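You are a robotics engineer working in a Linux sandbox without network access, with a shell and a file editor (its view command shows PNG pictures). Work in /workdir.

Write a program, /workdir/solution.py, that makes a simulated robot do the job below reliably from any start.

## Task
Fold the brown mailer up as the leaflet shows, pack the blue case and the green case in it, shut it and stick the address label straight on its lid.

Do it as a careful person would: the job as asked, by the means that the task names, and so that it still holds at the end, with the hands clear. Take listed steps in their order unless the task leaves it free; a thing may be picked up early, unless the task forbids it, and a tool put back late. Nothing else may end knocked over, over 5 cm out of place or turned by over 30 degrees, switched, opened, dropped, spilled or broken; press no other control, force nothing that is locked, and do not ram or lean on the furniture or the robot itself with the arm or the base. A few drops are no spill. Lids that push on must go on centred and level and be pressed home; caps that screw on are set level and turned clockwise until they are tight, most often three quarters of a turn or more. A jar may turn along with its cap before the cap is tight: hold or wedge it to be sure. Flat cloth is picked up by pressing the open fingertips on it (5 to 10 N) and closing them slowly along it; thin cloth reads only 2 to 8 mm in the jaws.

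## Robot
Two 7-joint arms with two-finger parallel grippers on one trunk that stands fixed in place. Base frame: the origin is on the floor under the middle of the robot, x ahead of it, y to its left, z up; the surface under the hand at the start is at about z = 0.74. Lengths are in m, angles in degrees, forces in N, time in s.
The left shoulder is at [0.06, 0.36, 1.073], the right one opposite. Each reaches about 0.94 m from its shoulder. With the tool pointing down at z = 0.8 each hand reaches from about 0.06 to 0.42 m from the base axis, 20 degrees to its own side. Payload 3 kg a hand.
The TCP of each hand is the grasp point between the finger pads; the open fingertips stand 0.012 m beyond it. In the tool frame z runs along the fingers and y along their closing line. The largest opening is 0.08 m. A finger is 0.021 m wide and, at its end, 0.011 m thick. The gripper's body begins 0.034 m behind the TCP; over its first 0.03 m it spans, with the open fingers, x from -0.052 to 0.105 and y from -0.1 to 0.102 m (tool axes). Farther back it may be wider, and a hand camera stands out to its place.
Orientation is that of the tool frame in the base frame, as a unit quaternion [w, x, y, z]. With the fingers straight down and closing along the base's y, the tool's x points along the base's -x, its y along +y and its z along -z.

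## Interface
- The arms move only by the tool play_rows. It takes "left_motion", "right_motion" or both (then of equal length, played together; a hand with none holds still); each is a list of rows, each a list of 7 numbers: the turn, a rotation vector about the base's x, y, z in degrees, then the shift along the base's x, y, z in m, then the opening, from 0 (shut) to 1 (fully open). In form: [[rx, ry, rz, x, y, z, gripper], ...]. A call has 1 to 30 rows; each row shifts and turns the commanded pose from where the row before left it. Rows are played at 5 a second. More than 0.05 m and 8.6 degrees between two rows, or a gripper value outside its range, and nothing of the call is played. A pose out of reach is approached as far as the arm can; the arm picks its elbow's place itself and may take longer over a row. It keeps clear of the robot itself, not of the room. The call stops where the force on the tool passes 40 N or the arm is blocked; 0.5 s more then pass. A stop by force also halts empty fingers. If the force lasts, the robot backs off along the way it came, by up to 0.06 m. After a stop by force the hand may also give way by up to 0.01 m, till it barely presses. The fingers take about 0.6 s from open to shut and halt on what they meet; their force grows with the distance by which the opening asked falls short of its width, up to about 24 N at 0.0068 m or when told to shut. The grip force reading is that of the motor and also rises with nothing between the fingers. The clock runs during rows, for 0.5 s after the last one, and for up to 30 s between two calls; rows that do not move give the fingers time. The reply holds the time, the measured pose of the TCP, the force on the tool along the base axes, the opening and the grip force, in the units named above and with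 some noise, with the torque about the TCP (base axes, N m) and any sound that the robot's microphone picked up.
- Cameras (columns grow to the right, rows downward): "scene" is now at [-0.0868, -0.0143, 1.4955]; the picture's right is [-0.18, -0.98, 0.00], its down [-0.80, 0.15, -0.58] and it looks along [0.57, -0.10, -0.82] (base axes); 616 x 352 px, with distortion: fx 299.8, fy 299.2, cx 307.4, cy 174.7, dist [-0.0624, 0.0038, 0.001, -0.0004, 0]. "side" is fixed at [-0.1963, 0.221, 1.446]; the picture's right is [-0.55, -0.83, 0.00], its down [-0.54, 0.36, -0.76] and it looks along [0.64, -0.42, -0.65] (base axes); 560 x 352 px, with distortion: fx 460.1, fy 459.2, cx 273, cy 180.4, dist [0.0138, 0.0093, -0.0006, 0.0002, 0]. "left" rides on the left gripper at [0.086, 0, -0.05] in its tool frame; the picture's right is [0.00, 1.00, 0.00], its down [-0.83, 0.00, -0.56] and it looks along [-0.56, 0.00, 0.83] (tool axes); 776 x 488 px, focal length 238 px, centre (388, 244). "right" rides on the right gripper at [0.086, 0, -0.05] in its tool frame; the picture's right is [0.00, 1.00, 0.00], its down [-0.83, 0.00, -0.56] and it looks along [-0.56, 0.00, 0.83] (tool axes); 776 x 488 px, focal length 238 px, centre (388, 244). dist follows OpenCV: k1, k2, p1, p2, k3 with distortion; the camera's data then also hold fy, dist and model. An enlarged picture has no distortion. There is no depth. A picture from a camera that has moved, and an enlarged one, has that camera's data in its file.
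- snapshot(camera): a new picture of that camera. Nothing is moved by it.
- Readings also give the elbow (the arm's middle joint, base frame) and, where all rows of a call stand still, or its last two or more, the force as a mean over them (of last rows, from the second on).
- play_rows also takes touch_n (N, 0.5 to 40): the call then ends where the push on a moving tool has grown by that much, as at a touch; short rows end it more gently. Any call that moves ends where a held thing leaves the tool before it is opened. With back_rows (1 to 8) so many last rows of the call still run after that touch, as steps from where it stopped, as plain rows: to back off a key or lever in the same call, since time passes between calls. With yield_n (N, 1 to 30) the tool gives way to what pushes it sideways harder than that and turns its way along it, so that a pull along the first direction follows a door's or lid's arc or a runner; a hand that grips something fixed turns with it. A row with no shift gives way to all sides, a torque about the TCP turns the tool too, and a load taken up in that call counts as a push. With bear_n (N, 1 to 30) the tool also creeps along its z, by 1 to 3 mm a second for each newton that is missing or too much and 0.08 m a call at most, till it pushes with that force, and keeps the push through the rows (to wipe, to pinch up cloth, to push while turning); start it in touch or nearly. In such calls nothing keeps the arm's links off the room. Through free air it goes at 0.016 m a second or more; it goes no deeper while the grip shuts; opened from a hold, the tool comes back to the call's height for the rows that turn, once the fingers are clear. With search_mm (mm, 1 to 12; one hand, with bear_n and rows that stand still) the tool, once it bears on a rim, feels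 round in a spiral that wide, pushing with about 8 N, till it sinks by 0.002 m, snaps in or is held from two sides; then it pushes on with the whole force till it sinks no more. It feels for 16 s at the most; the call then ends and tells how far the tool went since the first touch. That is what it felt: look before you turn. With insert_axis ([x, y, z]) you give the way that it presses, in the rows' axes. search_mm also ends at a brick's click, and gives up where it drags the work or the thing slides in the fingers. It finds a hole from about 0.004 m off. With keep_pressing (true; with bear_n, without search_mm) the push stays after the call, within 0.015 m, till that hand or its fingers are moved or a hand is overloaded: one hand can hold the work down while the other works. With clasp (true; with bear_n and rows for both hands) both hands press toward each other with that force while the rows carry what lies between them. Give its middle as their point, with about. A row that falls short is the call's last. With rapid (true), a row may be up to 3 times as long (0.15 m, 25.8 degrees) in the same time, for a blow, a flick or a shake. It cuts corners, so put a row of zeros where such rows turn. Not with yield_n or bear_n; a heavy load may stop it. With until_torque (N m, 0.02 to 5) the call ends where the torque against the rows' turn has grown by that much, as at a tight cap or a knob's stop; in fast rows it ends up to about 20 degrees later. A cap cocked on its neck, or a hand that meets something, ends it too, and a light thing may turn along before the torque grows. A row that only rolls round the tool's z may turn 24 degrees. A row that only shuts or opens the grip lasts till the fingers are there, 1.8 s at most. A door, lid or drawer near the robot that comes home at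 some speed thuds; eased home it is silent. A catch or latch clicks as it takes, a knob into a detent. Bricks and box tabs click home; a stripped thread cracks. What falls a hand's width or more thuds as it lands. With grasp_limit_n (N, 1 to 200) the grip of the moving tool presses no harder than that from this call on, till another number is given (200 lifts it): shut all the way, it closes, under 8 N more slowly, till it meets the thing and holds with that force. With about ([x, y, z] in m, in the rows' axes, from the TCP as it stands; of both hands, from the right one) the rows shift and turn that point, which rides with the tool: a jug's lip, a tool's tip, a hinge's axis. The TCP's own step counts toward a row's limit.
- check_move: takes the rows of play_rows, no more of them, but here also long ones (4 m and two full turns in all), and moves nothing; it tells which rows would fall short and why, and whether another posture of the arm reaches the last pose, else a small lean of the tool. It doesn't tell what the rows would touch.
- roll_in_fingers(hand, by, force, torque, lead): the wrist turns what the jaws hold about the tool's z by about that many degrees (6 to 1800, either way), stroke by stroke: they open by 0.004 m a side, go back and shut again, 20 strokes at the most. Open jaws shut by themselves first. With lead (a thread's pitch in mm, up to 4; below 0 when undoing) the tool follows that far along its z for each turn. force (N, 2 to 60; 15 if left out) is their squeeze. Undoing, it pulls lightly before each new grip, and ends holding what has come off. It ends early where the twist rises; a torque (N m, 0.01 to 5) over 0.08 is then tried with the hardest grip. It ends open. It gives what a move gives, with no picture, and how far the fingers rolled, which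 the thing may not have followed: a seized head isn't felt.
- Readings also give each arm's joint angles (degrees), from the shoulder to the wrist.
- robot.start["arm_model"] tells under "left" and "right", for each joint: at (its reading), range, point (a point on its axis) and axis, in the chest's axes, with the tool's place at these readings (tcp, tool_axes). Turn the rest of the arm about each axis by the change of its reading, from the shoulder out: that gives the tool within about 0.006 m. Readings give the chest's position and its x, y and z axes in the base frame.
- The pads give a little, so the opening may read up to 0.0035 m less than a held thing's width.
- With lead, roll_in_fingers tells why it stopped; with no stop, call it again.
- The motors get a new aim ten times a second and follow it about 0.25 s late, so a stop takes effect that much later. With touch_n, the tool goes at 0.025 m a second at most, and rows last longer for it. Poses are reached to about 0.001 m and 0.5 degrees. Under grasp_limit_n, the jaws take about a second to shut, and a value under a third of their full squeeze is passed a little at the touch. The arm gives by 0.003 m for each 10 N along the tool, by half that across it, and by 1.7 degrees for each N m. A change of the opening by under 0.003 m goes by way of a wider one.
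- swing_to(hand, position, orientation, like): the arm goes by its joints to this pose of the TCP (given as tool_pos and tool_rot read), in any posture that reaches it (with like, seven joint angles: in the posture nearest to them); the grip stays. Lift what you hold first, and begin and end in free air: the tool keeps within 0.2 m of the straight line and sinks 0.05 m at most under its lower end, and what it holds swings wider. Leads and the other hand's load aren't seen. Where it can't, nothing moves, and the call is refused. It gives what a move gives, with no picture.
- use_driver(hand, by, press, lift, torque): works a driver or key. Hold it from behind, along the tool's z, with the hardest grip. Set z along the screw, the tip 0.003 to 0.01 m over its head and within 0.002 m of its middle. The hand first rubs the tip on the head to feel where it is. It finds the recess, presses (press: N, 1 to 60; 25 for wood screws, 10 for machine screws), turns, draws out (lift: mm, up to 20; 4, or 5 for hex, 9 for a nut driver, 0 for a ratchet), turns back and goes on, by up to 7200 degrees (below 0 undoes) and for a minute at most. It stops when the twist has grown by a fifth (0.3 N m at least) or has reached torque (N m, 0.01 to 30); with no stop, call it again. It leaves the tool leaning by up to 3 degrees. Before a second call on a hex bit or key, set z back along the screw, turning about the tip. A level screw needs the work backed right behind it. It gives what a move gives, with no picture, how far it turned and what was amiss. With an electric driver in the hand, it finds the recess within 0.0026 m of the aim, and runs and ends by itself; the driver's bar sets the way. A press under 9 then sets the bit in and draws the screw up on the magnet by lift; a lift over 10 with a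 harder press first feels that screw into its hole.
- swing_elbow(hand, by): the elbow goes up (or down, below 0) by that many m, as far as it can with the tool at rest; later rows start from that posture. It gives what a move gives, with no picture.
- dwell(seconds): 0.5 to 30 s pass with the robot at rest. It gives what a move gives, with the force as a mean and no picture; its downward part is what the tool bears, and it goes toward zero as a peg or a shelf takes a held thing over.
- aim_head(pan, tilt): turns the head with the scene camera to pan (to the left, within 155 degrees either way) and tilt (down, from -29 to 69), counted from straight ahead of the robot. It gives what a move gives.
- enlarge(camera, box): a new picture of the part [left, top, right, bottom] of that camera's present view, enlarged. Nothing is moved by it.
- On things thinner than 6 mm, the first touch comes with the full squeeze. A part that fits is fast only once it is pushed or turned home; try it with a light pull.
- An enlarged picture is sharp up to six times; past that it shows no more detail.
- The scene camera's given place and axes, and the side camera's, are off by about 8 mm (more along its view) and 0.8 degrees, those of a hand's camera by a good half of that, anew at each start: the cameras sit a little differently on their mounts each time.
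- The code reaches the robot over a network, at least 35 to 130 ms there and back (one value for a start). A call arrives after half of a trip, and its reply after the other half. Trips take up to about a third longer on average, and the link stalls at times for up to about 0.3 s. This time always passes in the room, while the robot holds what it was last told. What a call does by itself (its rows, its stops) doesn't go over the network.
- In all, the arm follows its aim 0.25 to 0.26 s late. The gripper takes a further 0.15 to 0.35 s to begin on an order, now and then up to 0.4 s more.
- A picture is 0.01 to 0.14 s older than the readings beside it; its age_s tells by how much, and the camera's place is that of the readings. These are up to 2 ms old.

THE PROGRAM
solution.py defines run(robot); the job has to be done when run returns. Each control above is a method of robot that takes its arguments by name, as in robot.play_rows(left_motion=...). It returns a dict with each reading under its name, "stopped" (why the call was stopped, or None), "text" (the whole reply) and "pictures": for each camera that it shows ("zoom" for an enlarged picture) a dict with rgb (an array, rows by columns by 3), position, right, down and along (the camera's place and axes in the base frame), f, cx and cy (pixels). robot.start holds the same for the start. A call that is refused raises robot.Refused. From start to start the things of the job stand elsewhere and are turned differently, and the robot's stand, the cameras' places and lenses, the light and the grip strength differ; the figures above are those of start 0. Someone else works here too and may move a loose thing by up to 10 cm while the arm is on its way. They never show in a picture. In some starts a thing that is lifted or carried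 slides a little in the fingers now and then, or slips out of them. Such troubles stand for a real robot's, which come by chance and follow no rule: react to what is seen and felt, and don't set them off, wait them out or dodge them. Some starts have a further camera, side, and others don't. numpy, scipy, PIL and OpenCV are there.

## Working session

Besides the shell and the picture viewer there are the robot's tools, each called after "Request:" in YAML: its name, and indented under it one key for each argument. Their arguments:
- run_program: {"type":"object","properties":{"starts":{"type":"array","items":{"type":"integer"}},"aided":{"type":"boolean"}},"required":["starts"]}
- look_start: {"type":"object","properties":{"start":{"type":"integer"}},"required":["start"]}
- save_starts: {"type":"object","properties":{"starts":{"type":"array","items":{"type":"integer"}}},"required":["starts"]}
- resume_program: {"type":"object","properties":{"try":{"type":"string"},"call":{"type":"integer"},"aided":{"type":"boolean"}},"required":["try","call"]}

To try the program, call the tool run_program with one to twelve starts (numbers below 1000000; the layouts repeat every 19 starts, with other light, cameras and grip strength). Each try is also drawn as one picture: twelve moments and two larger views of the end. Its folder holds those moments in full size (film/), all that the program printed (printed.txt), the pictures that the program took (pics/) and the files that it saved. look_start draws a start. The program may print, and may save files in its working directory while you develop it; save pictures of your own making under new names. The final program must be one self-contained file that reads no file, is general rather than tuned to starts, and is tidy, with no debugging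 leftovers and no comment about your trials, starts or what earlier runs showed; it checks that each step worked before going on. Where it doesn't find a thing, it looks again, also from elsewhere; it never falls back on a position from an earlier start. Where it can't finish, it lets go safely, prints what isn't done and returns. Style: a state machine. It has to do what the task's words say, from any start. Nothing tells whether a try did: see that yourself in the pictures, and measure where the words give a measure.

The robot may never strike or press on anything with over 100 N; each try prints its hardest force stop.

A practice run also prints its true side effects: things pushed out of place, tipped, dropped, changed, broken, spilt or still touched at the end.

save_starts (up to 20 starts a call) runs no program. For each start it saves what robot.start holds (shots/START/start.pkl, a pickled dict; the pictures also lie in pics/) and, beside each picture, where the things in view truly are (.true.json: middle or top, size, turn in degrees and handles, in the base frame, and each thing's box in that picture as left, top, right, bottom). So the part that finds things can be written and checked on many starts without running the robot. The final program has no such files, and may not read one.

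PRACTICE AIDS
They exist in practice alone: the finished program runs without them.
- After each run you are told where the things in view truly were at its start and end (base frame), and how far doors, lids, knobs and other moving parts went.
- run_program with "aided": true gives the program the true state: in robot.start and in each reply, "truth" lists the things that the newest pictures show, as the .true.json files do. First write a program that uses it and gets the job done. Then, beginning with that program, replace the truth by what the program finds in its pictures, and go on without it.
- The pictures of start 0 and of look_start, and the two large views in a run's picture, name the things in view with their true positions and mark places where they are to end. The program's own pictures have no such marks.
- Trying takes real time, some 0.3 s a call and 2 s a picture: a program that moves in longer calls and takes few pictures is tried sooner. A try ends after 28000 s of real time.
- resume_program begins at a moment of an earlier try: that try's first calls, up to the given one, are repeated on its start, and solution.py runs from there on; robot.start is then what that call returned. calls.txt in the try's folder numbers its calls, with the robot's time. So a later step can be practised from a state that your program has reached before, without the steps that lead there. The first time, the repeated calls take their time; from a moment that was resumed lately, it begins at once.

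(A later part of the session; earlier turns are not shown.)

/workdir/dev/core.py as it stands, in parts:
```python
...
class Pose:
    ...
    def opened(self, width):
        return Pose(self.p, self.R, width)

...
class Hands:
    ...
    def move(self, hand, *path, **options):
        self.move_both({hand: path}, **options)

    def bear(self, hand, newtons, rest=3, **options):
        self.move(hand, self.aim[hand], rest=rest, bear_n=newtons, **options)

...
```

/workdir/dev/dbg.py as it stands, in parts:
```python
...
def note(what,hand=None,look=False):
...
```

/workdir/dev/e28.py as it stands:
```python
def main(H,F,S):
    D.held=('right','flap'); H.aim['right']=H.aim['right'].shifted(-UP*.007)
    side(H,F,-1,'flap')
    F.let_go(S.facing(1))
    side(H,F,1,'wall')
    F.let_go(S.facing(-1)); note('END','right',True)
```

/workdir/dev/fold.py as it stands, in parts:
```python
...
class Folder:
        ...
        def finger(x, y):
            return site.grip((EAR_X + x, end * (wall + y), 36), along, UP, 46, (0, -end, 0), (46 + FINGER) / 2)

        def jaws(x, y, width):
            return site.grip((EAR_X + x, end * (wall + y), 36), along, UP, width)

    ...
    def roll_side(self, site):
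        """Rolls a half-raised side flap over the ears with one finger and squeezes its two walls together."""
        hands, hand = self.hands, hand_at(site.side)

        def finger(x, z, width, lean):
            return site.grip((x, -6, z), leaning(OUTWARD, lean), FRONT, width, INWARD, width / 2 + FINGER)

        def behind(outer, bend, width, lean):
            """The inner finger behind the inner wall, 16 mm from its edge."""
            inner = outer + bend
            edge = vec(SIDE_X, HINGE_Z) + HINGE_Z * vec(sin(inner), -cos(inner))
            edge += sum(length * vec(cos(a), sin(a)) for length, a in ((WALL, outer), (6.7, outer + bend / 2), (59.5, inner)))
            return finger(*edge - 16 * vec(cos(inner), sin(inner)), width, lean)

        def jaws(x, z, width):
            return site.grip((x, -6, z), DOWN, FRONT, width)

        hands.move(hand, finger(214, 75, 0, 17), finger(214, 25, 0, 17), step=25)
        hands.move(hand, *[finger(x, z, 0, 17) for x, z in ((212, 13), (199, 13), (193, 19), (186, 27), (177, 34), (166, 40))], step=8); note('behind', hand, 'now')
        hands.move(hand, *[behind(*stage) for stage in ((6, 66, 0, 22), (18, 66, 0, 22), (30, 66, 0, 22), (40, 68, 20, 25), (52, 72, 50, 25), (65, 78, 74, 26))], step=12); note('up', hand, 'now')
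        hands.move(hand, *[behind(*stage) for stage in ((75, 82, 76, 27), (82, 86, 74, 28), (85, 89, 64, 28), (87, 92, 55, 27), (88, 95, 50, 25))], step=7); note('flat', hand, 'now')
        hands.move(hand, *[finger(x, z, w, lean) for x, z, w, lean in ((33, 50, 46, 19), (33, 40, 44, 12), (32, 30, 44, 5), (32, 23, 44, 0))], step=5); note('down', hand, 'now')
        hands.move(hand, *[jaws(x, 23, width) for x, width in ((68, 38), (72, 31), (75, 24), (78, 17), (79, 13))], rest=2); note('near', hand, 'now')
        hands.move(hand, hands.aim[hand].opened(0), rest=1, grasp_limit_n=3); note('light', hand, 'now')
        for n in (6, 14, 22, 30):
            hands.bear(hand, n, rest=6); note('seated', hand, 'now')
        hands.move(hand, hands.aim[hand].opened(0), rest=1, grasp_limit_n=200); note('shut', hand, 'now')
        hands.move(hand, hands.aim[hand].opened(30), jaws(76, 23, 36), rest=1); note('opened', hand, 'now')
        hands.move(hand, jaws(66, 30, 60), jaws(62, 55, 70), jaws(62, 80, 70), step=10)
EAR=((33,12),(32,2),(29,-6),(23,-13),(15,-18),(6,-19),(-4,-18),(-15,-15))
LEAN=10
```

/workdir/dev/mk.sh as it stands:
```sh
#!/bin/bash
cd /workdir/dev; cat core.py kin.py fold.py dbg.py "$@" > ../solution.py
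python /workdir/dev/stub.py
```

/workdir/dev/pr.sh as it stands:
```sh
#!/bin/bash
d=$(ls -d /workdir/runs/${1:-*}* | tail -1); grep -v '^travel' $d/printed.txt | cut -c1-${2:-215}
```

```bash
cd /workdir/dev; python - <<'E'
s=open('fold.py').read()
a=s.index("        hands.move(hand, *[jaws(x, 23, width) for x, width in ((68, 38)")
b=s.index("EAR=((33")
new='''        hands.move(hand, *[jaws(x, 23, width) for x, width in ((68, 38), (72, 31), (75, 24), (78, 17), (79, 13), (80, 0))], rest=1); note('shut', hand, 'now')
        for _ in range(3):
            hands.move(hand, jaws(78, 22, 26), jaws(73, 21, 26), rest=1); note('loose', hand, 'now')
            for newtons in (6, 14, 24):
                hands.bear(hand, newtons, rest=5); note('palm', hand, 'now')
            hands.move(hand, jaws(73, 18.5, 26), rest=1)
            hands.move(hand, *[jaws(x, 18.5, width) for x, width in ((75.5, 21), (78, 15), (80, 0))], rest=1); note('shut', hand, 'now')
            hands.move(hand, jaws(80, 19, 15), rest=1); note('loose', hand, 'now')
            for newtons in (6, 14, 22):
                hands.bear(hand, newtons, rest=5); note('seated', hand, 'now')
            if "click" in hands.heard[start:]:
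                break
        hands.move(hand, jaws(80, 23, 15), jaws(76, 23, 36), rest=1); note('opened', hand, 'now')
        hands.move(hand, jaws(66, 30, 60), jaws(62, 55, 70), jaws(62, 80, 70), step=10)
'''
s=s[:a]+new+s[b:]
s=s.replace('''        hands.move(hand, finger(214, 75, 0, 17), finger(214, 25, 0, 17), step=25)''','''        start = len(hands.heard)
        hands.move(hand, finger(214, 75, 0, 17), finger(214, 25, 0, 17), step=25)''')
open('fold.py','w').write(s)
E
./mk.sh pipe.py e28.py
```

```text
stub ok 128 []
```

Request:
resume_program:
  try: "048_start8"
  call: 160
  aided: true

```text
start 8: the program ran to its end; ended at 447 s after 198 calls; force stops 0; side effects: none; picture: runs/050_start8/film.png
truly, at the start (base frame, m): brown mailer middle [0.528, -0.121, 0.741], turned -104.0 degrees; case middle [0.734, 0.2, 0.748], turned 80.0 degrees; brown mailer inside top [0.532, -0.122, 0.743], turned -104.0 degrees; case middle [0.669, 0.064, 0.748], turned -111.0 degrees; address label middle [0.65, -0.473, 0.815], turned -63.0 degrees; brown mailer left inner wall middle [0.571, 0.051, 0.741], turned to -0.0 degrees (shut 90.0, open 0.0); guide pin middle [0.54, 0.315, 0.792], turned -90.0 degrees; brown mailer left wall top middle [0.563, 0.02, 0.741], turned to -0.0 degrees (shut 90.0, open 0.0); small black plate middle [0.655, 0.325, 0.76], turned -90.0 degrees; guide pin middle [0.49, 0.315, 0.792], turned -90.0 degrees; brown mailer left outer wall middle [0.555, -0.011, 0.741], turned to -0.0 degrees (shut 90.0, open 0.0); brown mailer left back ear middle [0.623, -0.042, 0.741], turned to 0.0 degrees (shut 90.0, open 0.0); pin block middle [0.515, 0.315, 0.752], turned -90.0 degrees; brown mailer right inner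 wall middle [0.486, -0.292, 0.741], turned to -0.0 degrees (shut 90.0, open 0.0); brown mailer right wall top middle [0.494, -0.261, 0.741], turned to -0.0 degrees (shut 90.0, open 0.0); brown mailer right back ear middle [0.575, -0.235, 0.741], turned to 0.0 degrees (shut 90.0, open 0.0)
truly, at the end (base frame, m): brown mailer middle [0.467, -0.121, 0.741], turned -96.0 degrees; case middle [0.734, 0.2, 0.748], turned 80.0 degrees; brown mailer inside top [0.471, -0.122, 0.743], turned -96.0 degrees; case middle [0.669, 0.064, 0.748], turned -111.0 degrees; address label middle [0.65, -0.473, 0.815], turned -63.0 degrees; brown mailer right inner wall middle [0.458, -0.212, 0.799], turned to 64.3 degrees (shut 90.0, open 0.0); brown mailer left wall top middle [0.479, 0.001, 0.788], turned to 46.8 degrees (shut 90.0, open 0.0); brown mailer left inner wall middle [0.477, -0.026, 0.801], turned to 64.4 degrees (shut 90.0, open 0.0); brown mailer right front ear middle [0.424, -0.199, 0.774], turned to 84.6 degrees (shut 90.0, open 0.0); brown mailer right wall top middle [0.456, -0.24, 0.79], turned to 52.2 degrees (shut 90.0, open 0.0); brown mailer right back ear middle [0.498, -0.212, 0.774], turned to 68.9 degrees (shut 90.0, open 0.0); brown mailer right outer wall middle [0.457, -0.222, 0.764], turned to 51.0 degrees (shut 90.0, open 0.0); brown mailer left outer wall middle [0.477, -0.019, 0.763], turned to 47.2 degrees (shut 90.0, open 0.0); brown mailer right lid wing middle [0.536, -0.221, 0.837], turned to 0.1 degrees (shut 90.0, open 0.0); brown mailer front wall middle [0.413, -0.116, 0.769], turned to 72.0 degrees (shut 90.0, open 0.0); brown mailer left front ear middle [0.44, -0.039, 0.774], turned to 93.1 degrees (shut 90.0, open 0.0)
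truly, parts that move: brown mailer left inner wall turns from 90 (shut) to 0 (open) degrees: -0 at the start, -0 to -0 on the way, -0 at the end; brown mailer left wall top turns from 90 (shut) to 0 (open) degrees: -0 at the start, -0 to -0 on the way, -0 at the end; brown mailer left outer wall turns from 90 (shut) to 0 (open) degrees: -0 at the start, -0 to -0 on the way, -0 at the end; brown mailer left back ear turns from 90 (shut) to 0 (open) degrees: 0 at the start, 0 to 0 on the way, 0 at the end; brown mailer right inner wall turns from 90 (shut) to 0 (open) degrees: -0 at the start, -0 to -0 on the way, -0 at the end; brown mailer right wall top turns from 90 (shut) to 0 (open) degrees: -0 at the start, -0 to -0 on the way, -0 at the end; brown mailer right back ear turns from 90 (shut) to 0 (open) degrees: 0 at the start, 0 to 0 on the way, 0 at the end; brown mailer right wall top turns from 90 (shut) to 0 (open) degrees: -1.1 at the start, -1.1 to -0.9 on the way, -0.9 at the end
8 rfe=89 lwt=63 rwt=71 rbe=89 low=47 lfe=95 lbe=88 @[4. 1. 1.] 1 0
seated   t=424 r p[80.4 -5.6 26.4] e[0.4 0.4 6.8] F[ 4.3 -3.1 22.7] T[-54.5   2.4   0. ] w16.0  | row=90 riw=104 liw=58 rfe=89 lwt=63 rwt=71 rbe=89 low=47 lfe=94 lbe=88 @[4. 1. 1.] 1 0
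loose    t=425 r p[74.5 -6.6 32.4] e[ 1.5 -0.6 -0.6] F[5.4 0.1 1.5] T[ 0.6 -6.   1. ] w26.6  | riw=90 row=91 liw=58 rfe=91 rwt=67 lwt=63 rbe=91 low=46 lfe=94 lbe=88 fw=72 @[4. 1. 1.] -0 0
palm     t=427 r p[75.1 -6.4 29.7] e[ 2.1 -0.4  1.6] F[ 5.9 -0.7  5.3] T[-0.2 -8.1  4. ] w26.6  | riw=88 row=91 liw=58 rfe=91 lwt=63 rwt=70 rbe=91 low=46 lfe=94 lbe=88 fw=72 @[4. 1. 1.] -0 0
palm     t=430 r p[74.4 -6.3 25.6] e[ 1.4 -0.3  3.6] F[ 5.1 -1.5 12. ] T[  4.8 -17.6   7. ] w27.0  | riw=69 row=90 liw=58 rfe=90 lwt=63 rwt=90 rbe=90 low=46 lfe=94 lbe=88 fw=72 @[4. 1. 1.] -0 0
palm     t=432 r p[74.2 -7.3 26.1] e[ 1.2 -1.3  7.2] F[ 6.7 -5.3 24.1] T[ 13.4 -32.8   1. ] w27.1  | riw=67 row=91 liw=58 rfe=91 lwt=63 rwt=92 rbe=91 low=46 lfe=94 lbe=88 fw=72 @[4. 1. 1.] -0 0
shut     t=434 r p[82.7 -5.1 28.1] e[ 2.7  0.9 -2.4] F[ 4.   0.2 -0.1] T[-1.1  0.9  8. ] w8.4  | row=90 riw=111 liw=57 rfe=89 rwt=69 lwt=64 rbe=89 low=46 lfe=95 lbe=89 @[2. 1. 2.] -0 0
loose    t=436 r p[81.2 -7.4 29.7] e[ 1.2 -1.4 -1.3] F[-1.3  0.4 -0.5] T[ 1.2 -1.9 -2. ] w15.7  | row=89 riw=102 liw=57 rfe=89 rwt=72 lwt=64 rbe=89 low=46 lfe=96 lbe=90 @[2. 1. 1.] -0 0
seated   t=438 r p[80.  -6.7 28.1] e[ 0.  -0.7  1.5] F[-3.1 -0.7  5. ] T[-9.7 -3.  -4. ] w15.8  | row=89 riw=102 liw=57 rfe=89 lwt=64 rwt=72 rbe=89 low=46 lfe=96 lbe=90 @[2. 1. 1.] -0 0
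seated   t=440 r p[79.8 -6.  26.9] e[-0.2  0.   3.9] F[-1.8 -2.5 13. ] T[-43.9   6.5   8. ] w16.0  | row=89 riw=102 liw=57 rfe=89 lwt=64 rwt=72 rbe=89 low=46 lfe=96 lbe=91 @[2. 1. 1.] -0 0
seated   t=442 r p[80.7 -5.9 24.3] e[0.7 0.1 7.1] F[ 0.5 -2.5 23.7] T[-65.2  -1.7  -4. ] w15.6  | row=89 riw=102 liw=57 rfe=89 lwt=64 rwt=72 rbe=89 low=46 lfe=97 lbe=91 @[2. 1. 1.] -0 0
opened   t=443 r p[76.4 -6.2 35.4] e[ 0.4 -0.2  0.4] F[-0.1  0.1  0. ] T[-1.9 -1.2  0. ] w35.4  | riw=102 row=89 liw=57 rfe=89 rwt=72 lwt=64 rbe=89 low=46 lfe=97 lbe=92 @[2. 1. 2.] -0 0
ROLL     t=446 r p[63.2 -5.1 92.4] e[1.2 0.9 0.4] F[-0.2  0.1 -0.6] T[-1.1  0.9  3. ] w69.3  | liw=57 lwt=64 riw=64 low=47 lfe=99 lbe=94 rfe=85 rwt=52 rbe=69 row=51 @[2. 1. 1.] -0 0
END      t=447 r p[63.3 -4.8 92. ] e[1.3 1.2 0. ] F[ 0.4 -0.3 -0.3] T[-3.  -0.3 -2. ] w69.3  | riw=64 lwt=47 liw=64 rfe=85 rwt=52 rbe=69 row=51 low=47 fw=72 lfe=93 @[2. 1. 1.] -0 0
```

```bash
cd /workdir; dev/pr.sh 050_start8 230
```

```text
met      t=247 l p[-175.7  -20.1   15.8] e[-1.1 -0.1  1.4] F[-3.7  0.2  5.5] T[-5.1  1.8 -3. ] w59.5 
lifted   t=250 l p[-172.9  -19.7   30.3] e[-1.3  0.3 -0.7] F[-4.4 -0.6 -0.1] T[1.7 7.1 1. ] w60.1  | riw=1 row=3 rbe=65 low=-1 rfe=86 lfe=98 lbe=88 @[1. 0. 9.] 0 4
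86       t=254 l p[-119.   -18.3   69.7] e[-0.5  1.7 -1.6] F[-0.9  0.6  0.5] T[ 1.9  2.1 -3. ] w59.8  | rwt=-1 riw=1 liw=68 lfe=93 rbe=65 low=4 lwt=18 lbe=88 rfe=86 @[1. 0. 2.] -1 0
RAISE    t=256 l p[-156.   -19.3   84.4] e[-1.3  0.7 -2.4] F[ 0.5 -0.9 -0.5] T[-0.9 -2.   1. ] w59.7  | rwt=-1 riw=1 rbe=65 liw=32 rfe=86 lwt=6 lfe=93 lbe=88 @[1. 0. 2.] -1 0
behind   t=261 l p[-181.5   -6.5   46.8] e[-1.5 -0.5 -1.5] F[-1.1 -0.3  0.2] T[0. 0. 6.] w0.0  | rwt=-1 liw=53 riw=1 lwt=14 rbe=65 low=7 rfe=86 lfe=93 lbe=88 @[-1. -0.  2.] -0 0
up       t=264 l p[-121.9   -6.5   76.8] e[-1.3 -0.5 -0.9] F[-0.9 -0.6  0.3] T[-0.7 -7.  -6. ] w73.4  | rwt=-1 lwt=14 riw=1 liw=54 low=75 rbe=65 lfe=93 lbe=88 rfe=86 @[-1. -0.  2.] -0 0
flat     t=267 l p[-75.7  -5.7  57.5] e[-1.1  0.3 -1.5] F[-1.   0.7  1.2] T[-1. -0. -2.] w50.0  | lwt=20 liw=86 rwt=-1 low=91 lfe=95 riw=1 lbe=93 rbe=65 rfe=86 @[-1. -0.  2.] -0 0
down     t=270 l p[-64.2  -4.9  34.5] e[ 0.8  1.1 -0.5] F[ 4.2  1.1 -0.1] T[1. 0. 0.] w44.8  | liw=126 low=88 lfe=89 lwt=11 riw=2 row=-2 lbe=89 rbe=65 fw=78 rfe=86 @[-1. -0.  3.] -0 0
shut     t=272 l p[-80.9  -6.5  33.6] e[-0.9 -0.5 -1.4] F[ 2.1  0.1 -0.2] T[-5.6 13.8 -2. ] w8.1  | low=90 liw=123 lfe=90 lwt=56 riw=2 lbe=90 row=-3 rbe=65 rfe=86 fw=78 @[-1.  1.  3.] -0 0
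loose    t=273 l p[-74.3  -5.7  31.7] e[-1.3  0.3 -1.3] F[1.4 0.3 0.6] T[-2.   0.9 -1. ] w26.3  | liw=116 low=89 lfe=89 lwt=42 riw=1 lbe=89 rbe=65 fw=78 rfe=86 @[-1.  1.  2.] -0 0
palm     t=275 l p[-73.4  -4.8  29.2] e[-0.4  1.2  1.4] F[-0.1 -0.3  4.8] T[13.9  2.6 -2. ] w26.4  | liw=114 low=89 lfe=89 lwt=45 riw=1 lbe=89 rbe=65 fw=78 rfe=86 @[-1.  1.  2.] -0 0
palm     t=278 l p[-74.5  -4.4  26.9] e[-1.5  1.6  3. ] F[-3.6 -1.6  9.9] T[-16.6  -9.8 -10. ] w26.3  | liw=90 low=92 rwt=-1 lfe=98 lwt=72 riw=1 lbe=95 rbe=65 rfe=86 fw=78 @[-1.  1.  1.] -0 0
palm     t=280 l p[-74.   -3.4  25.5] e[-1.   2.6  7.1] F[-6.3 -4.1 23.8] T[-17.9 -23.8  -7. ] w26.0  | liw=84 low=92 rwt=-1 lfe=98 lwt=78 riw=1 lbe=95 rbe=65 rfe=86 fw=78 @[-1.  1.  1.] -0 0
shut     t=282 l p[-80.5  -5.   28.9] e[-0.5  1.  -1.6] F[-1.2  0.1  5.5] T[-5.8 -4.3 -4. ] w8.4  | low=90 liw=111 lfe=89 lwt=69 lbe=89 rbe=65 rfe=86 fw=78 @[-0.  1.  2.] -0 0
loose    t=285 l p[-80.5  -5.2  29. ] e[-0.5  0.8 -2. ] F[0.3 0.2 0.7] T[ 1. -1.  0.] w15.6  | low=90 liw=108 lfe=89 lwt=69 lbe=89 rbe=65 rfe=86 fw=78 @[-0.  1.  2.] -0 0
seated   t=287 l p[-80.   -5.7  27.3] e[-0.   0.3  1.8] F[-0.2 -0.8  6.1] T[-21.9  -2.   -1. ] w15.5  | low=90 liw=106 lfe=90 lwt=70 riw=1 lbe=90 rbe=65 rfe=86 fw=78 @[-0.  1.  1.] -0 0
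seated   t=289 l p[-79.   -4.4  27.3] e[1.  1.6 4. ] F[ 0.1 -1.3 13.5] T[-34.9  -3.6   2. ] w15.5  | low=91 liw=107 lfe=91 lwt=69 riw=1 lbe=91 rbe=65 rfe=86 fw=78 @[-0.  1.  1.] -0 0
seated   t=291 l p[-79.1  -4.5  26.8] e[0.9 1.5 6.6] F[-1.3 -3.6 22.1] T[-50.7  -8.3   0. ] w15.5  | low=91 liw=107 rwt=-1 lfe=92 lwt=69 riw=1 lbe=91 rbe=65 rfe=86 fw=78 @[-0.  1.  1.] -0 0
loose    t=292 l p[-72.4  -5.6  29.7] e[ 0.6  0.4 -3.3] F[-0.6  1.4  2.6] T[-8.  -0.4 -3. ] w25.4  | liw=98 low=90 lfe=90 rwt=-1 lwt=62 riw=1 lbe=90 rbe=65 fw=78 rfe=86 @[-0.  1.  2.] -0 0
palm     t=294 l p[-73.   -5.   27.8] e[-0.   1.   1.9] F[ 0.6 -1.6  6.2] T[-15.2   4.3   5. ] w25.4  | liw=93 low=90 lfe=90 rwt=-1 lwt=68 riw=1 lbe=89 rbe=65 fw=78 rfe=86 @[-0.  1.  2.] -0 0
palm     t=296 l p[-72.4  -6.1  27.6] e[ 0.6 -0.1  4.2] F[-1.3 -2.4 13.9] T[-17.1   1.2   3. ] w25.3  | liw=84 low=90 rwt=-1 lfe=92 lwt=77 riw=1 lbe=90 rbe=65 fw=78 rfe=86 @[-0.  1.  1.] -0 0
palm     t=298 l p[-71.3  -6.2  26. ] e[ 1.7 -0.2  7.3] F[-3.8 -6.2 24.3] T[-20.9  20.1   3. ] w26.0  | liw=81 low=91 rwt=-1 lfe=94 lwt=80 riw=1 lbe=91 rbe=65 fw=78 rfe=86 @[-0.  1.  1.] -0 0
shut     t=301 l p[-80.6  -5.5  28.3] e[-0.6  0.5 -2.2] F[-0.9 -0.2  7.1] T[-3.1  1.9 -4. ] w8.7  | low=90 liw=110 lfe=89 lwt=70 riw=1 lbe=89 rbe=65 rfe=86 fw=78 @[-0.  1.  2.] -0 0
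loose    t=303 l p[-79.8  -6.7  28.7] e[ 0.2 -0.7 -2.3] F[-0.2  0.5  3.6] T[-12.9  -2.6   0. ] w15.4  | low=90 liw=106 lfe=89 rwt=-1 lwt=70 riw=1 lbe=89 rbe=65 rfe=86 fw=78 @[-0.  1.  1.] -0 0
seated   t=305 l p[-80.   -6.   28.5] e[-0.   0.   1.7] F[-0.4  0.1  5.7] T[19.1 -2.1  5. ] w15.3  | low=90 liw=106 lfe=89 rwt=-1 lwt=70 riw=1 lbe=89 rbe=65 rfe=86 fw=78 @[-0.  1.  1.] -0 0
seated   t=307 l p[-80.   -6.6  26.5] e[ 0.  -0.6  4. ] F[-1.5 -3.2 13.3] T[41.5 -9.1  6. ] w15.3  | low=90 liw=105 lfe=89 rwt=-1 lwt=71 riw=1 lbe=89 rbe=65 rfe=86 fw=78 @[-0.  1.  1.] -0 0
seated   t=309 l p[-77.5  -6.2  25.5] e[ 2.5 -0.2  6.9] F[-1.9 -5.2 23. ] T[-54.8  -6.5 -13. ] w15.3  | low=91 liw=107 lfe=92 rwt=-1 lwt=69 riw=1 lbe=91 rbe=65 rfe=86 fw=78 @[-0.  1.  1.] -0 0
loose    t=311 l p[-73.3  -6.8  31.6] e[-0.3 -0.8 -1.4] F[ 0.4 -1.2 -0.8] T[ 2.9  2.1 -3. ] w25.7  | liw=100 low=89 lfe=89 lwt=61 riw=1 lbe=89 rbe=65 fw=78 rfe=86 @[-0.  1.  2.] -0 0
palm     t=313 l p[-72.2  -5.1  27.7] e[0.8 0.9 1.5] F[ 0.8 -1.1  5.1] T[-10.2   4.5   0. ] w25.7  | liw=92 low=89 lfe=89 lwt=69 riw=1 lbe=89 rbe=65 fw=78 rfe=86 @[-0.  2.  2.] -0 0
palm     t=315 l p[-72.1  -6.   25.6] e[0.9 0.  4. ] F[-1.8 -4.  13.5] T[-17.5  11.2   4. ] w26.0  | liw=81 low=89 lfe=89 lwt=81 riw=1 lbe=89 rbe=65 fw=78 rfe=86 @[-0.  2.  2.] -0 0
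palm     t=316 l p[-71.8  -6.4  25.2] e[ 1.2 -0.4  7.1] F[-3.3 -6.9 23.8] T[-20.   21.1   4. ] w26.1  | liw=78 low=90 lfe=92 lwt=82 riw=1 lbe=89 rbe=65 fw=78 rfe=86 @[-0.  2.  1.] -0 0
LEFT TOOL row 2
shut     t=320 l p[-79.4  -7.   31.7] e[ 0.6 -1.   1.2] F[ 1.   0.9 -0.5] T[-4.7 -7.2 -1. ] w8.4 ['stopped in row 2 (left hand): the held thing left the tool; the commanded pose is now the measured oneclock: 318.6'] | low=90 liw=1
loose    t=322 l p[-79.2  -6.5  31.7] e[ 0.8 -0.5  0.7] F[ 0.9 -0.9 -1.3] T[-3.   0.9 -2. ] w15.7  | low=90 liw=110 lfe=89 lwt=66 riw=1 lbe=89 rbe=65 rfe=86 fw=78 @[1. 1. 2.] -0 0
seated   t=324 l p[-78.1  -7.4  27.4] e[ 1.9 -1.4  1.6] F[-1.5 -2.6  5.3] T[-12.7  -6.6  -1. ] w15.6  | low=90 liw=105 lfe=89 rwt=-1 lwt=71 riw=1 lbe=89 rbe=65 rfe=86 fw=78 @[1. 1. 1.] -0 0
seated   t=326 l p[-77.2  -7.   26.8] e[ 2.8 -1.   4.1] F[-1.4 -3.7 13.7] T[-29.6 -10.4  -8. ] w15.6  | low=90 liw=106 lfe=90 rwt=-1 lwt=70 riw=1 lbe=90 rbe=65 rfe=86 fw=78 @[1. 1. 1.] -0 0
seated   t=328 l p[-77.5  -6.5  25.5] e[ 2.5 -0.5  6.6] F[-1.5 -7.1 22. ] T[-45.4 -14.1  -9. ] w15.6  | low=91 liw=106 lfe=92 rwt=-1 lwt=69 riw=1 lbe=91 rbe=65 rfe=86 fw=78 @[1. 1. 1.] -0 0
opened   t=330 l p[-73.8  -6.8  32.8] e[ 2.2 -0.8 -2.2] F[ 1.2 -0.1  0.7] T[ 0.1 -2.  -1. ] w36.5  | liw=96 low=88 lfe=89 rwt=-1 lwt=60 riw=1 lbe=89 rbe=65 fw=78 rfe=86 @[1. 2. 2.] -0 0
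ROLL     t=332 l p[-62.4  -6.4  89. ] e[-0.4 -0.4 -3. ] F[ 0.1  0.6 -0.8] T[-1. -1. -1.] w69.4  | liw=71 lwt=44 riw=2 row=3 lfe=86 low=70 lbe=88 rbe=65 rfe=86 @[ 1.  1. 12.] -0 5
hold     t=347 l p[-89.3   2.4  75. ] e[-0.   2.4  5. ] F[-2.1 -0.5 16.8] T[-21.7  -6.3  -4. ] w53.5 
met      t=365 r p[178.4 -20.8  14.8] e[ 1.2 -0.8  0.6] F[ 3.8 -0.2  3.2] T[-0.3 -6.1  2. ] w60.1 
lifted   t=367 r p[173.  -19.2  30.4] e[ 0.9  0.8 -0.4] F[3.  0.4 0.1] T[ 2.4 -3.8  1. ] w60.6  | liw=63 riw=3 lwt=57 rwt=4 low=52 lfe=98 lbe=88 row=5 rfe=86 rbe=64 @[1. 0. 2.] 0 0
86       t=371 r p[122.7 -18.1  69. ] e[ 1.5  1.9 -2.1] F[2.3 0.1 0.4] T[-0.8 -2.1  3. ] w60.2  | liw=62 lwt=58 riw=14 low=51 lfe=98 rfe=86 lbe=88 rwt=65 row=4 rbe=64 @[1. 0. 1.] 0 0
RAISE    t=373 r p[160.  -19.7  83.6] e[ 2.7  0.3 -3. ] F[-0.7 -0.8 -0.4] T[-1.7 -3.2 -2. ] w60.3  | liw=62 lwt=58 low=51 lfe=98 lbe=88 riw=4 rwt=30 rfe=86 rbe=64 @[1. 0. 2.] 0 0
behind   t=378 r p[180.3  -6.4  46.5] e[ 0.3 -0.4 -1.8] F[ 0.4  0.1 -0.5] T[-4.5  4.6  2. ] w0.1  | liw=62 riw=10 lwt=58 low=50 rwt=54 lfe=98 lbe=87 row=6 rbe=64 rfe=86 @[0. 0. 2.] -0 0
up       t=381 r p[121.6  -6.   75.9] e[ 0.9  0.  -1.8] F[1.8 0.4 0.3] T[-1.6  5.9 -6. ] w74.3  | liw=62 rwt=62 lwt=58 riw=12 low=50 lfe=97 row=66 lbe=87 rfe=86 rbe=78 @[1. 0. 1.] -0 0
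flat     t=383 r p[76.2 -6.  58.8] e[ 1.6 -0.  -0.2] F[-0.2 -0.   1. ] T[-1.4  3.9  0. ] w50.3  | rwt=86 liw=62 riw=12 row=89 lwt=59 rfe=89 low=50 rbe=89 lfe=96 lbe=86 @[1. 0. 1.] -0 0
down     t=386 r p[66.5 -7.1 33.2] e[ 1.5 -1.1 -1.8] F[-1.   0.1  1. ] T[ 0.7  3.1 -1. ] w43.7  | riw=48 liw=62 row=89 rwt=92 lwt=59 rfe=89 rbe=89 low=49 lfe=95 lbe=86 fw=73 @[1. 0. 1.] -0 0
shut     t=388 r p[81.5 -5.8 34.9] e[ 1.5  0.2 -0.1] F[0.1 0.4 2.6] T[2.8 2.3 4. ] w8.6  | riw=111 row=90 liw=62 rwt=69 rfe=89 lwt=59 rbe=89 low=49 lfe=95 lbe=86 @[1. 0. 1.] -0 0
loose    t=390 r p[73.8 -7.2 31.9] e[ 0.8 -1.2 -1.1] F[ 0.3 -0.6  1.3] T[-0.2  2.   0. ] w25.4  | riw=90 row=89 liw=62 rfe=89 rwt=70 lwt=59 rbe=89 low=49 lfe=95 lbe=86 @[1. 0. 1.] -0 0
palm     t=392 r p[74.3 -5.8 27.1] e[1.3 0.2 1.2] F[ 0.9 -1.2  4.1] T[-7.1  0.3 -3. ] w26.0  | riw=83 row=89 liw=62 rfe=89 lwt=59 rwt=78 rbe=89 low=49 lfe=95 lbe=86 @[1. 0. 1.] -0 0
palm     t=394 r p[73.7 -5.5 26.2] e[0.7 0.5 4.9] F[ 0.9 -3.8 16.3] T[ -3.9 -10.5  -9. ] w25.9  | riw=70 row=90 liw=62 rfe=90 lwt=59 rwt=91 rbe=89 low=49 lfe=95 lbe=86 @[1. 0. 1.] -0 0
palm     t=396 r p[73.6 -5.3 25.7] e[0.6 0.7 7.1] F[ 1.6 -5.9 23.5] T[ -1.8 -21.3  -6. ] w25.8  | riw=69 row=90 liw=62 rfe=90 lwt=59 rwt=91 rbe=89 low=49 lfe=95 lbe=86 @[1. 0. 1.] -0 0
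shut     t=398 r p[80.9 -5.2 29.3] e[ 0.9  0.8 -1.2] F[-1.2  0.9  2.4] T[-9.7 -3.  -4. ] w8.5  | row=90 riw=111 liw=61 rfe=89 rwt=69 lwt=60 rbe=89 low=49 lfe=95 lbe=87 @[1. 1. 1.] -0 0
loose    t=400 r p[80.7 -6.9 29.2] e[ 0.7 -0.9 -1.8] F[-0.4 -1.   0.3] T[1.8 2.2 0. ] w15.4  | row=89 riw=105 liw=61 rfe=89 rwt=71 lwt=60 rbe=89 low=49 lfe=95 lbe=87 @[1. 1. 1.] -0 0
seated   t=402 r p[79.1 -5.9 28.4] e[-0.9  0.1  2.1] F[-0.1 -1.6  7.1] T[-18.8   7.1   0. ] w15.3  | row=89 riw=105 liw=61 rfe=89 lwt=60 rwt=71 rbe=89 low=49 lfe=95 lbe=88 @[1. 1. 1.] -0 0
seated   t=404 r p[80.2 -5.2 27.3] e[0.2 0.8 4.1] F[-1.3 -0.5 13.8] T[-37.3   1.2   0. ] w15.4  | row=89 riw=105 liw=61 rfe=89 lwt=60 rwt=71 rbe=89 low=49 lfe=96 lbe=88 @[1. 1. 1.] -0 0
seated   t=406 r p[79.4 -5.8 25.9] e[-0.6  0.2  6.5] F[ 2.2 -3.1 21.8] T[-58.4  11.1   5. ] w15.3  | row=89 riw=105 liw=61 rfe=89 lwt=60 rwt=71 rbe=89 low=49 lfe=96 lbe=88 @[1. 1. 1.] -0 0
loose    t=407 r p[74.  -6.5 31.4] e[ 1.  -0.5 -1.6] F[ 0.3 -0.5  0.1] T[-2.9 -1.3  2. ] w25.6  | riw=105 row=89 liw=61 rfe=89 rwt=71 lwt=60 rbe=89 low=49 lfe=96 lbe=89 @[1. 1. 1.] -0 0
palm     t=409 r p[73.4 -5.8 28.1] e[0.4 0.2 1.8] F[-0.  -0.7  6.1] T[-12.1   0.8   2. ] w25.6  | riw=104 row=89 liw=61 rfe=89 lwt=60 rwt=71 rbe=89 low=49 lfe=96 lbe=89 @[1. 1. 1.] -0 0
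palm     t=411 r p[74.1 -6.4 26.8] e[ 1.1 -0.4  3.7] F[ 0.1 -6.3 12.4] T[58.2 -9.1 -1. ] w25.6  | riw=104 row=89 liw=61 rfe=89 lwt=60 rwt=71 rbe=89 low=49 lfe=96 lbe=89 @[1. 1. 1.] -0 0
palm     t=413 r p[73.7 -5.9 25.3] e[0.7 0.1 7.8] F[ 2.3 -2.8 26.1] T[-65.4  -8.8  -7. ] w25.7  | riw=104 row=89 liw=61 rfe=89 lwt=60 rwt=71 rbe=89 low=49 lfe=97 lbe=89 @[1. 1. 1.] -0 0
shut     t=416 r p[80.3 -7.3 30.8] e[ 0.3 -1.3  0.3] F[-4.4  0.7  1.3] T[-6.3  2.4 -9. ] w8.5  | row=90 riw=113 liw=61 rfe=89 rwt=67 lwt=60 rbe=89 low=49 lfe=98 lbe=90 @[-1.  2.  1.] -0 0
loose    t=418 r p[81.6 -6.3 30.2] e[ 1.6 -0.3 -0.8] F[1.6 0.6 0.3] T[0.8 2.1 2. ] w15.8  | riw=105 row=89 liw=60 rfe=89 lwt=61 rwt=70 rbe=89 low=48 lfe=96 lbe=90 @[4. 1. 2.] 1 0
seated   t=420 r p[81.2 -5.9 26.9] e[1.2 0.1 1.6] F[0.5 0.2 5.4] T[-17.3   2.2  -3. ] w15.7  | riw=104 row=89 liw=60 rfe=89 lwt=61 rwt=71 rbe=89 low=48 lfe=96 lbe=89 @[4. 1. 1.] 1 0
seated   t=422 r p[80.6 -6.1 26.7] e[ 0.6 -0.1  4. ] F[ 1.7 -1.1 13.5] T[-34.5   3.5   3. ] w15.9  | riw=104 row=90 liw=58 rfe=89 lwt=63 rwt=71 rbe=89 low=47 lfe=95 lbe=88 @[4. 1. 1.] 1 0
seated   t=424 r p[80.4 -5.6 26.4] e[0.4 0.4 6.8] F[ 4.3 -3.1 22.7] T[-54.5   2.4   0. ] w16.0  | row=90 riw=104 liw=58 rfe=89 lwt=63 rwt=71 rbe=89 low=47 lfe=94 lbe=88 @[4. 1. 1.] 1 0
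loose    t=425 r p[74.5 -6.6 32.4] e[ 1.5 -0.6 -0.6] F[5.4 0.1 1.5] T[ 0.6 -6.   1. ] w26.6  | riw=90 row=91 liw=58 rfe=91 rwt=67 lwt=63 rbe=91 low=46 lfe=94 lbe=88 fw=72 @[4. 1. 1.] -0 0
palm     t=427 r p[75.1 -6.4 29.7] e[ 2.1 -0.4  1.6] F[ 5.9 -0.7  5.3] T[-0.2 -8.1  4. ] w26.6  | riw=88 row=91 liw=58 rfe=91 lwt=63 rwt=70 rbe=91 low=46 lfe=94 lbe=88 fw=72 @[4. 1. 1.] -0 0
palm     t=430 r p[74.4 -6.3 25.6] e[ 1.4 -0.3  3.6] F[ 5.1 -1.5 12. ] T[  4.8 -17.6   7. ] w27.0  | riw=69 row=90 liw=58 rfe=90 lwt=63 rwt=90 rbe=90 low=46 lfe=94 lbe=88 fw=72 @[4. 1. 1.] -0 0
palm     t=432 r p[74.2 -7.3 26.1] e[ 1.2 -1.3  7.2] F[ 6.7 -5.3 24.1] T[ 13.4 -32.8   1. ] w27.1  | riw=67 row=91 liw=58 rfe=91 lwt=63 rwt=92 rbe=91 low=46 lfe=94 lbe=88 fw=72 @[4. 1. 1.] -0 0
shut     t=434 r p[82.7 -5.1 28.1] e[ 2.7  0.9 -2.4] F[ 4.   0.2 -0.1] T[-1.1  0.9  8. ] w8.4  | row=90 riw=111 liw=57 rfe=89 rwt=69 lwt=64 rbe=89 low=46 lfe=95 lbe=89 @[2. 1. 2.] -0 0
loose    t=436 r p[81.2 -7.4 29.7] e[ 1.2 -1.4 -1.3] F[-1.3  0.4 -0.5] T[ 1.2 -1.9 -2. ] w15.7  | row=89 riw=102 liw=57 rfe=89 rwt=72 lwt=64 rbe=89 low=46 lfe=96 lbe=90 @[2. 1. 1.] -0 0
seated   t=438 r p[80.  -6.7 28.1] e[ 0.  -0.7  1.5] F[-3.1 -0.7  5. ] T[-9.7 -3.  -4. ] w15.8  | row=89 riw=102 liw=57 rfe=89 lwt=64 rwt=72 rbe=89 low=46 lfe=96 lbe=90 @[2. 1. 1.] -0 0
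seated   t=440 r p[79.8 -6.  26.9] e[-0.2  0.   3.9] F[-1.8 -2.5 13. ] T[-43.9   6.5   8. ] w16.0  | row=89 riw=102 liw=57 rfe=89 lwt=64 rwt=72 rbe=89 low=46 lfe=96 lbe=91 @[2. 1. 1.] -0 0
seated   t=442 r p[80.7 -5.9 24.3] e[0.7 0.1 7.1] F[ 0.5 -2.5 23.7] T[-65.2  -1.7  -4. ] w15.6  | row=89 riw=102 liw=57 rfe=89 lwt=64 rwt=72 rbe=89 low=46 lfe=97 lbe=91 @[2. 1. 1.] -0 0
opened   t=443 r p[76.4 -6.2 35.4] e[ 0.4 -0.2  0.4] F[-0.1  0.1  0. ] T[-1.9 -1.2  0. ] w35.4  | riw=102 row=89 liw=57 rfe=89 rwt=72 lwt=64 rbe=89 low=46 lfe=97 lbe=92 @[2. 1. 2.] -0 0
ROLL     t=446 r p[63.2 -5.1 92.4] e[1.2 0.9 0.4] F[-0.2  0.1 -0.6] T[-1.1  0.9  3. ] w69.3  | liw=57 lwt=64 riw=64 low=47 lfe=99 lbe=94 rfe=85 rwt=52 rbe=69 row=51 @[2. 1. 1.] -0 0
END      t=447 r p[63.3 -4.8 92. ] e[1.3 1.2 0. ] F[ 0.4 -0.3 -0.3] T[-3.  -0.3 -2. ] w69.3  | riw=64 lwt=47 liw=64 rfe=85 rwt=52 rbe=69 row=51 low=47 fw=72 lfe=93 @[2. 1. 1.] -0 0
```

```bash
cd /workdir/dev
python - <<'E'
s=open('fold.py').read()
a=s.index("        for _ in range(3):\n            hands.move(hand, jaws(78, 22, 26)")
b=s.index("        hands.move(hand, jaws(80, 23, 15), jaws(76, 23, 36)")
new='''        for newtons in (10, 16, 22, 27):
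            hands.move(hand, jaws(80, 21, 14), rest=1)
            hands.bear(hand, 6, rest=5)
            hands.bear(hand, newtons, rest=5); note('palm', hand, 'now')
            hands.move(hand, hands.aim[hand].opened(10), rest=3); note('10', hand, 'now')
            hands.move(hand, hands.aim[hand].opened(0), rest=3); note('shut', hand, 'now')
            if "click" in hands.heard[start:]:
                break
        hands.move(hand, hands.aim[hand].opened(15), rest=1)
        hands.bear(hand, 20, rest=5); note('seated', hand, 'now')
'''
s=s[:a]+new+s[b:]
open('fold.py','w').write(s)
E
./mk.sh pipe.py e28.py
```

```text
stub ok 112 []
```

Request:
resume_program:
  try: "048_start8"
  call: 160
  aided: true

```text
start 8: the program ran to its end; ended at 408 s after 141 calls; force stops 0; side effects: none; picture: runs/051_start8/film.png
truly, at the start (base frame, m): brown mailer middle [0.528, -0.121, 0.741], turned -104.0 degrees; case middle [0.734, 0.2, 0.748], turned 80.0 degrees; brown mailer inside top [0.532, -0.122, 0.743], turned -104.0 degrees; case middle [0.669, 0.064, 0.748], turned -111.0 degrees; address label middle [0.65, -0.473, 0.815], turned -63.0 degrees; brown mailer left inner wall middle [0.571, 0.051, 0.741], turned to -0.0 degrees (shut 90.0, open 0.0); guide pin middle [0.54, 0.315, 0.792], turned -90.0 degrees; brown mailer left wall top middle [0.563, 0.02, 0.741], turned to -0.0 degrees (shut 90.0, open 0.0); small black plate middle [0.655, 0.325, 0.76], turned -90.0 degrees; guide pin middle [0.49, 0.315, 0.792], turned -90.0 degrees; brown mailer left outer wall middle [0.555, -0.011, 0.741], turned to -0.0 degrees (shut 90.0, open 0.0); brown mailer left back ear middle [0.623, -0.042, 0.741], turned to 0.0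 degrees (shut 90.0, open 0.0); pin block middle [0.515, 0.315, 0.752], turned -90.0 degrees; brown mailer right inner wall middle [0.486, -0.292, 0.741], turned to -0.0 degrees (shut 90.0, open 0.0); brown mailer right wall top middle [0.494, -0.261, 0.741], turned to -0.0 degrees (shut 90.0, open 0.0); brown mailer right back ear middle [0.575, -0.235, 0.741], turned to 0.0 degrees (shut 90.0, open 0.0)
truly, at the end (base frame, m): brown mailer middle [0.471, -0.119, 0.741], turned -95.0 degrees; case middle [0.734, 0.2, 0.748], turned 80.0 degrees; brown mailer inside top [0.475, -0.119, 0.743], turned -95.0 degrees; case middle [0.669, 0.064, 0.748], turned -111.0 degrees; address label middle [0.65, -0.473, 0.815], turned -63.0 degrees; brown mailer right wall top middle [0.465, -0.199, 0.8], turned to 83.3 degrees (shut 90.0, open 0.0); brown mailer right inner wall middle [0.465, -0.195, 0.772], turned to 96.0 degrees (shut 90.0, open 0.0); brown mailer right outer wall middle [0.464, -0.202, 0.771], turned to 89.4 degrees (shut 90.0, open 0.0); brown mailer right front ear middle [0.434, -0.196, 0.772], turned to 89.2 degrees (shut 90.0, open 0.0); brown mailer left wall top middle [0.478, -0.039, 0.8], turned to 80.5 degrees (shut 90.0, open 0.0); brown mailer left outer wall middle [0.478, -0.035, 0.771], turned to 89.4 degrees (shut 90.0, open 0.0); brown mailer right back ear middle [0.501, -0.202, 0.774], turned to 89.1 degrees (shut 90.0, open 0.0); brown mailer left front ear middle [0.446, -0.036, 0.772], turned to 89.2 degrees (shut 90.0, open 0.0); brown mailer left inner wall middle [0.477, -0.043, 0.772], turned to 98.6 degrees (shut 90.0, open 0.0); brown mailer right lid wing middle [0.536, -0.217, 0.839], turned to 0.1 degrees (shut 90.0, open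 0.0); brown mailer left back ear middle [0.513, -0.042, 0.774], turned to 89.2 degrees (shut 90.0, open 0.0)
truly, parts that move: brown mailer left inner wall turns from 90 (shut) to 0 (open) degrees: -0 at the start, -0 to -0 on the way, -0 at the end; brown mailer left wall top turns from 90 (shut) to 0 (open) degrees: -0 at the start, -0 to -0 on the way, -0 at the end; brown mailer left outer wall turns from 90 (shut) to 0 (open) degrees: -0 at the start, -0 to -0 on the way, -0 at the end; brown mailer left back ear turns from 90 (shut) to 0 (open) degrees: 0 at the start, 0 to 0 on the way, 0 at the end; brown mailer right inner wall turns from 90 (shut) to 0 (open) degrees: -0 at the start, -0 to -0 on the way, -0 at the end; brown mailer right wall top turns from 90 (shut) to 0 (open) degrees: -0 at the start, -0 to -0 on the way, -0 at the end; brown mailer right back ear turns from 90 (shut) to 0 (open) degrees: 0 at the start, 0 to 0 on the way, 0 at the end; brown mailer right wall top turns from 90 (shut) to 0 (open) degrees: -1.1 at the start, -1.2 to -0.9 on the way, -1.1 at the end
1.5] T[-1.4  4.9  1. ] w43.9  | riw=53 low=89 row=89 rfe=89 liw=99 rwt=85 lfe=89 lwt=81 rbe=89 lbe=89 fw=79 @[3. 3. 1.] 1 0
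shut     t=378 r p[82.6 -7.9 35.8] e[ 2.6 -1.9  0.8] F[0.2 0.7 2.7] T[-3.1  0.7  0. ] w8.6  | riw=110 row=90 rfe=89 low=89 rwt=70 liw=99 lfe=89 lwt=81 rbe=89 lbe=89 fw=79 @[1. 3. 1.] -0 0
palm     t=384 r p[80.7 -5.8 26.4] e[0.7 0.2 2.2] F[-1.2  1.4  7.4] T[-8.9 10.3  1. ] w14.1  | row=89 riw=102 rfe=89 low=89 liw=99 lfe=89 rwt=72 lwt=81 rbe=89 lbe=89 fw=79 @[3. 4. 1.] -0 0
LEFT TOOL row 3
10       t=386 r p[80.7 -6.  27.3] e[ 0.7 -0.   3.1] F[ 2.6 -1.3  7.5] T[11.6  5.  -1. ] w9.7 ['stopped in row 3 (right hand): the held thing left the tool; the commanded pose is now the measured oneclock: 386.0'] | row=90 riw=102 low=89 rfe=90 liw=99 lfe=89 rwt=78 lwt=81 rbe=89 lbe=89 fw=79 @[1. 4. 1.] -0 0
shut     t=388 r p[80.4 -5.9 27.3] e[0.4 0.1 3.1] F[-0.  -0.8  6.7] T[-9.4  4.2  2. ] w8.7  | row=90 riw=102 low=89 rfe=89 liw=99 lfe=89 rwt=78 lwt=81 rbe=89 lbe=89 fw=79 @[1. 4. 1.] -0 0
palm     t=393 r p[80.5 -3.9 25.3] e[0.5 2.1 4.1] F[ 1.6 -1.4 13.6] T[29.7  4.5 -4. ] w13.7 ['heard: click'] | riw=97 row=90 low=89 rfe=90 liw=99 lfe=89 rwt=82 lwt=81 rbe=89 lbe=89 fw=79 @[2. 4. 1.] -0 0
LEFT TOOL row 4
10       t=396 r p[80.2 -5.1 25.5] e[0.2 0.9 4.3] F[ 2.9  0.4 14.2] T[-38.6   5.8   5. ] w10.4 ['stopped in row 4 (right hand): the held thing left the tool; the commanded pose is now the measured oneclock: 395.9'] | row=90 riw=96 low=89 rfe=90 liw=99 lfe=89 rwt=83 lwt=81 rbe=89 lbe=89 fw=79 @[1. 4. 1.] 1 0
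shut     t=398 r p[80.  -5.  25.5] e[-0.   1.   4.3] F[ 3.1 -0.8 17.1] T[-15.7   7.7   5. ] w8.5  | row=90 riw=97 low=89 rfe=89 liw=99 lfe=89 rwt=84 lwt=80 rbe=89 lbe=89 fw=79 @[-0.  5.  1.] 1 0
seated   t=402 r p[79.1 -5.2 24.7] e[-0.9  0.8  6.4] F[ 2.2 -4.5 21.5] T[-37.2  13.   12. ] w14.9  | row=90 riw=96 low=89 rfe=90 liw=99 lfe=89 rwt=83 lwt=80 rbe=89 lbe=89 fw=80 @[-0.  5.  1.] -0 0
opened   t=404 r p[76.8 -5.5 35.2] e[0.8 0.5 0.2] F[ 0.1 -0.9 -0.1] T[1.  0.1 1. ] w35.7  | riw=96 row=89 low=89 rfe=89 liw=99 rwt=83 lfe=89 lwt=80 rbe=89 lbe=89 fw=80 @[-0.  5.  1.] -0 0
ROLL     t=406 r p[62.1 -5.6 90.3] e[ 0.1  0.4 -1.7] F[-0.   0.1 -1. ] T[-2.7 -3.2  1. ] w69.5  | low=89 liw=99 lfe=89 lwt=80 rwt=83 lbe=89 riw=96 row=89 rfe=89 rbe=89 @[-0.  5.  1.] -0 0
END      t=408 r p[62.1 -5.1 89.9] e[ 0.1  0.9 -2.1] F[-0.9  1.2 -0.8] T[-1.1  0.9  2. ] w69.5  | rwt=83 riw=96 row=89 rfe=89 lwt=80 low=89 rbe=89 lfe=89 liw=99 lbe=89 @[-0.  5.  1.] -0 0
```

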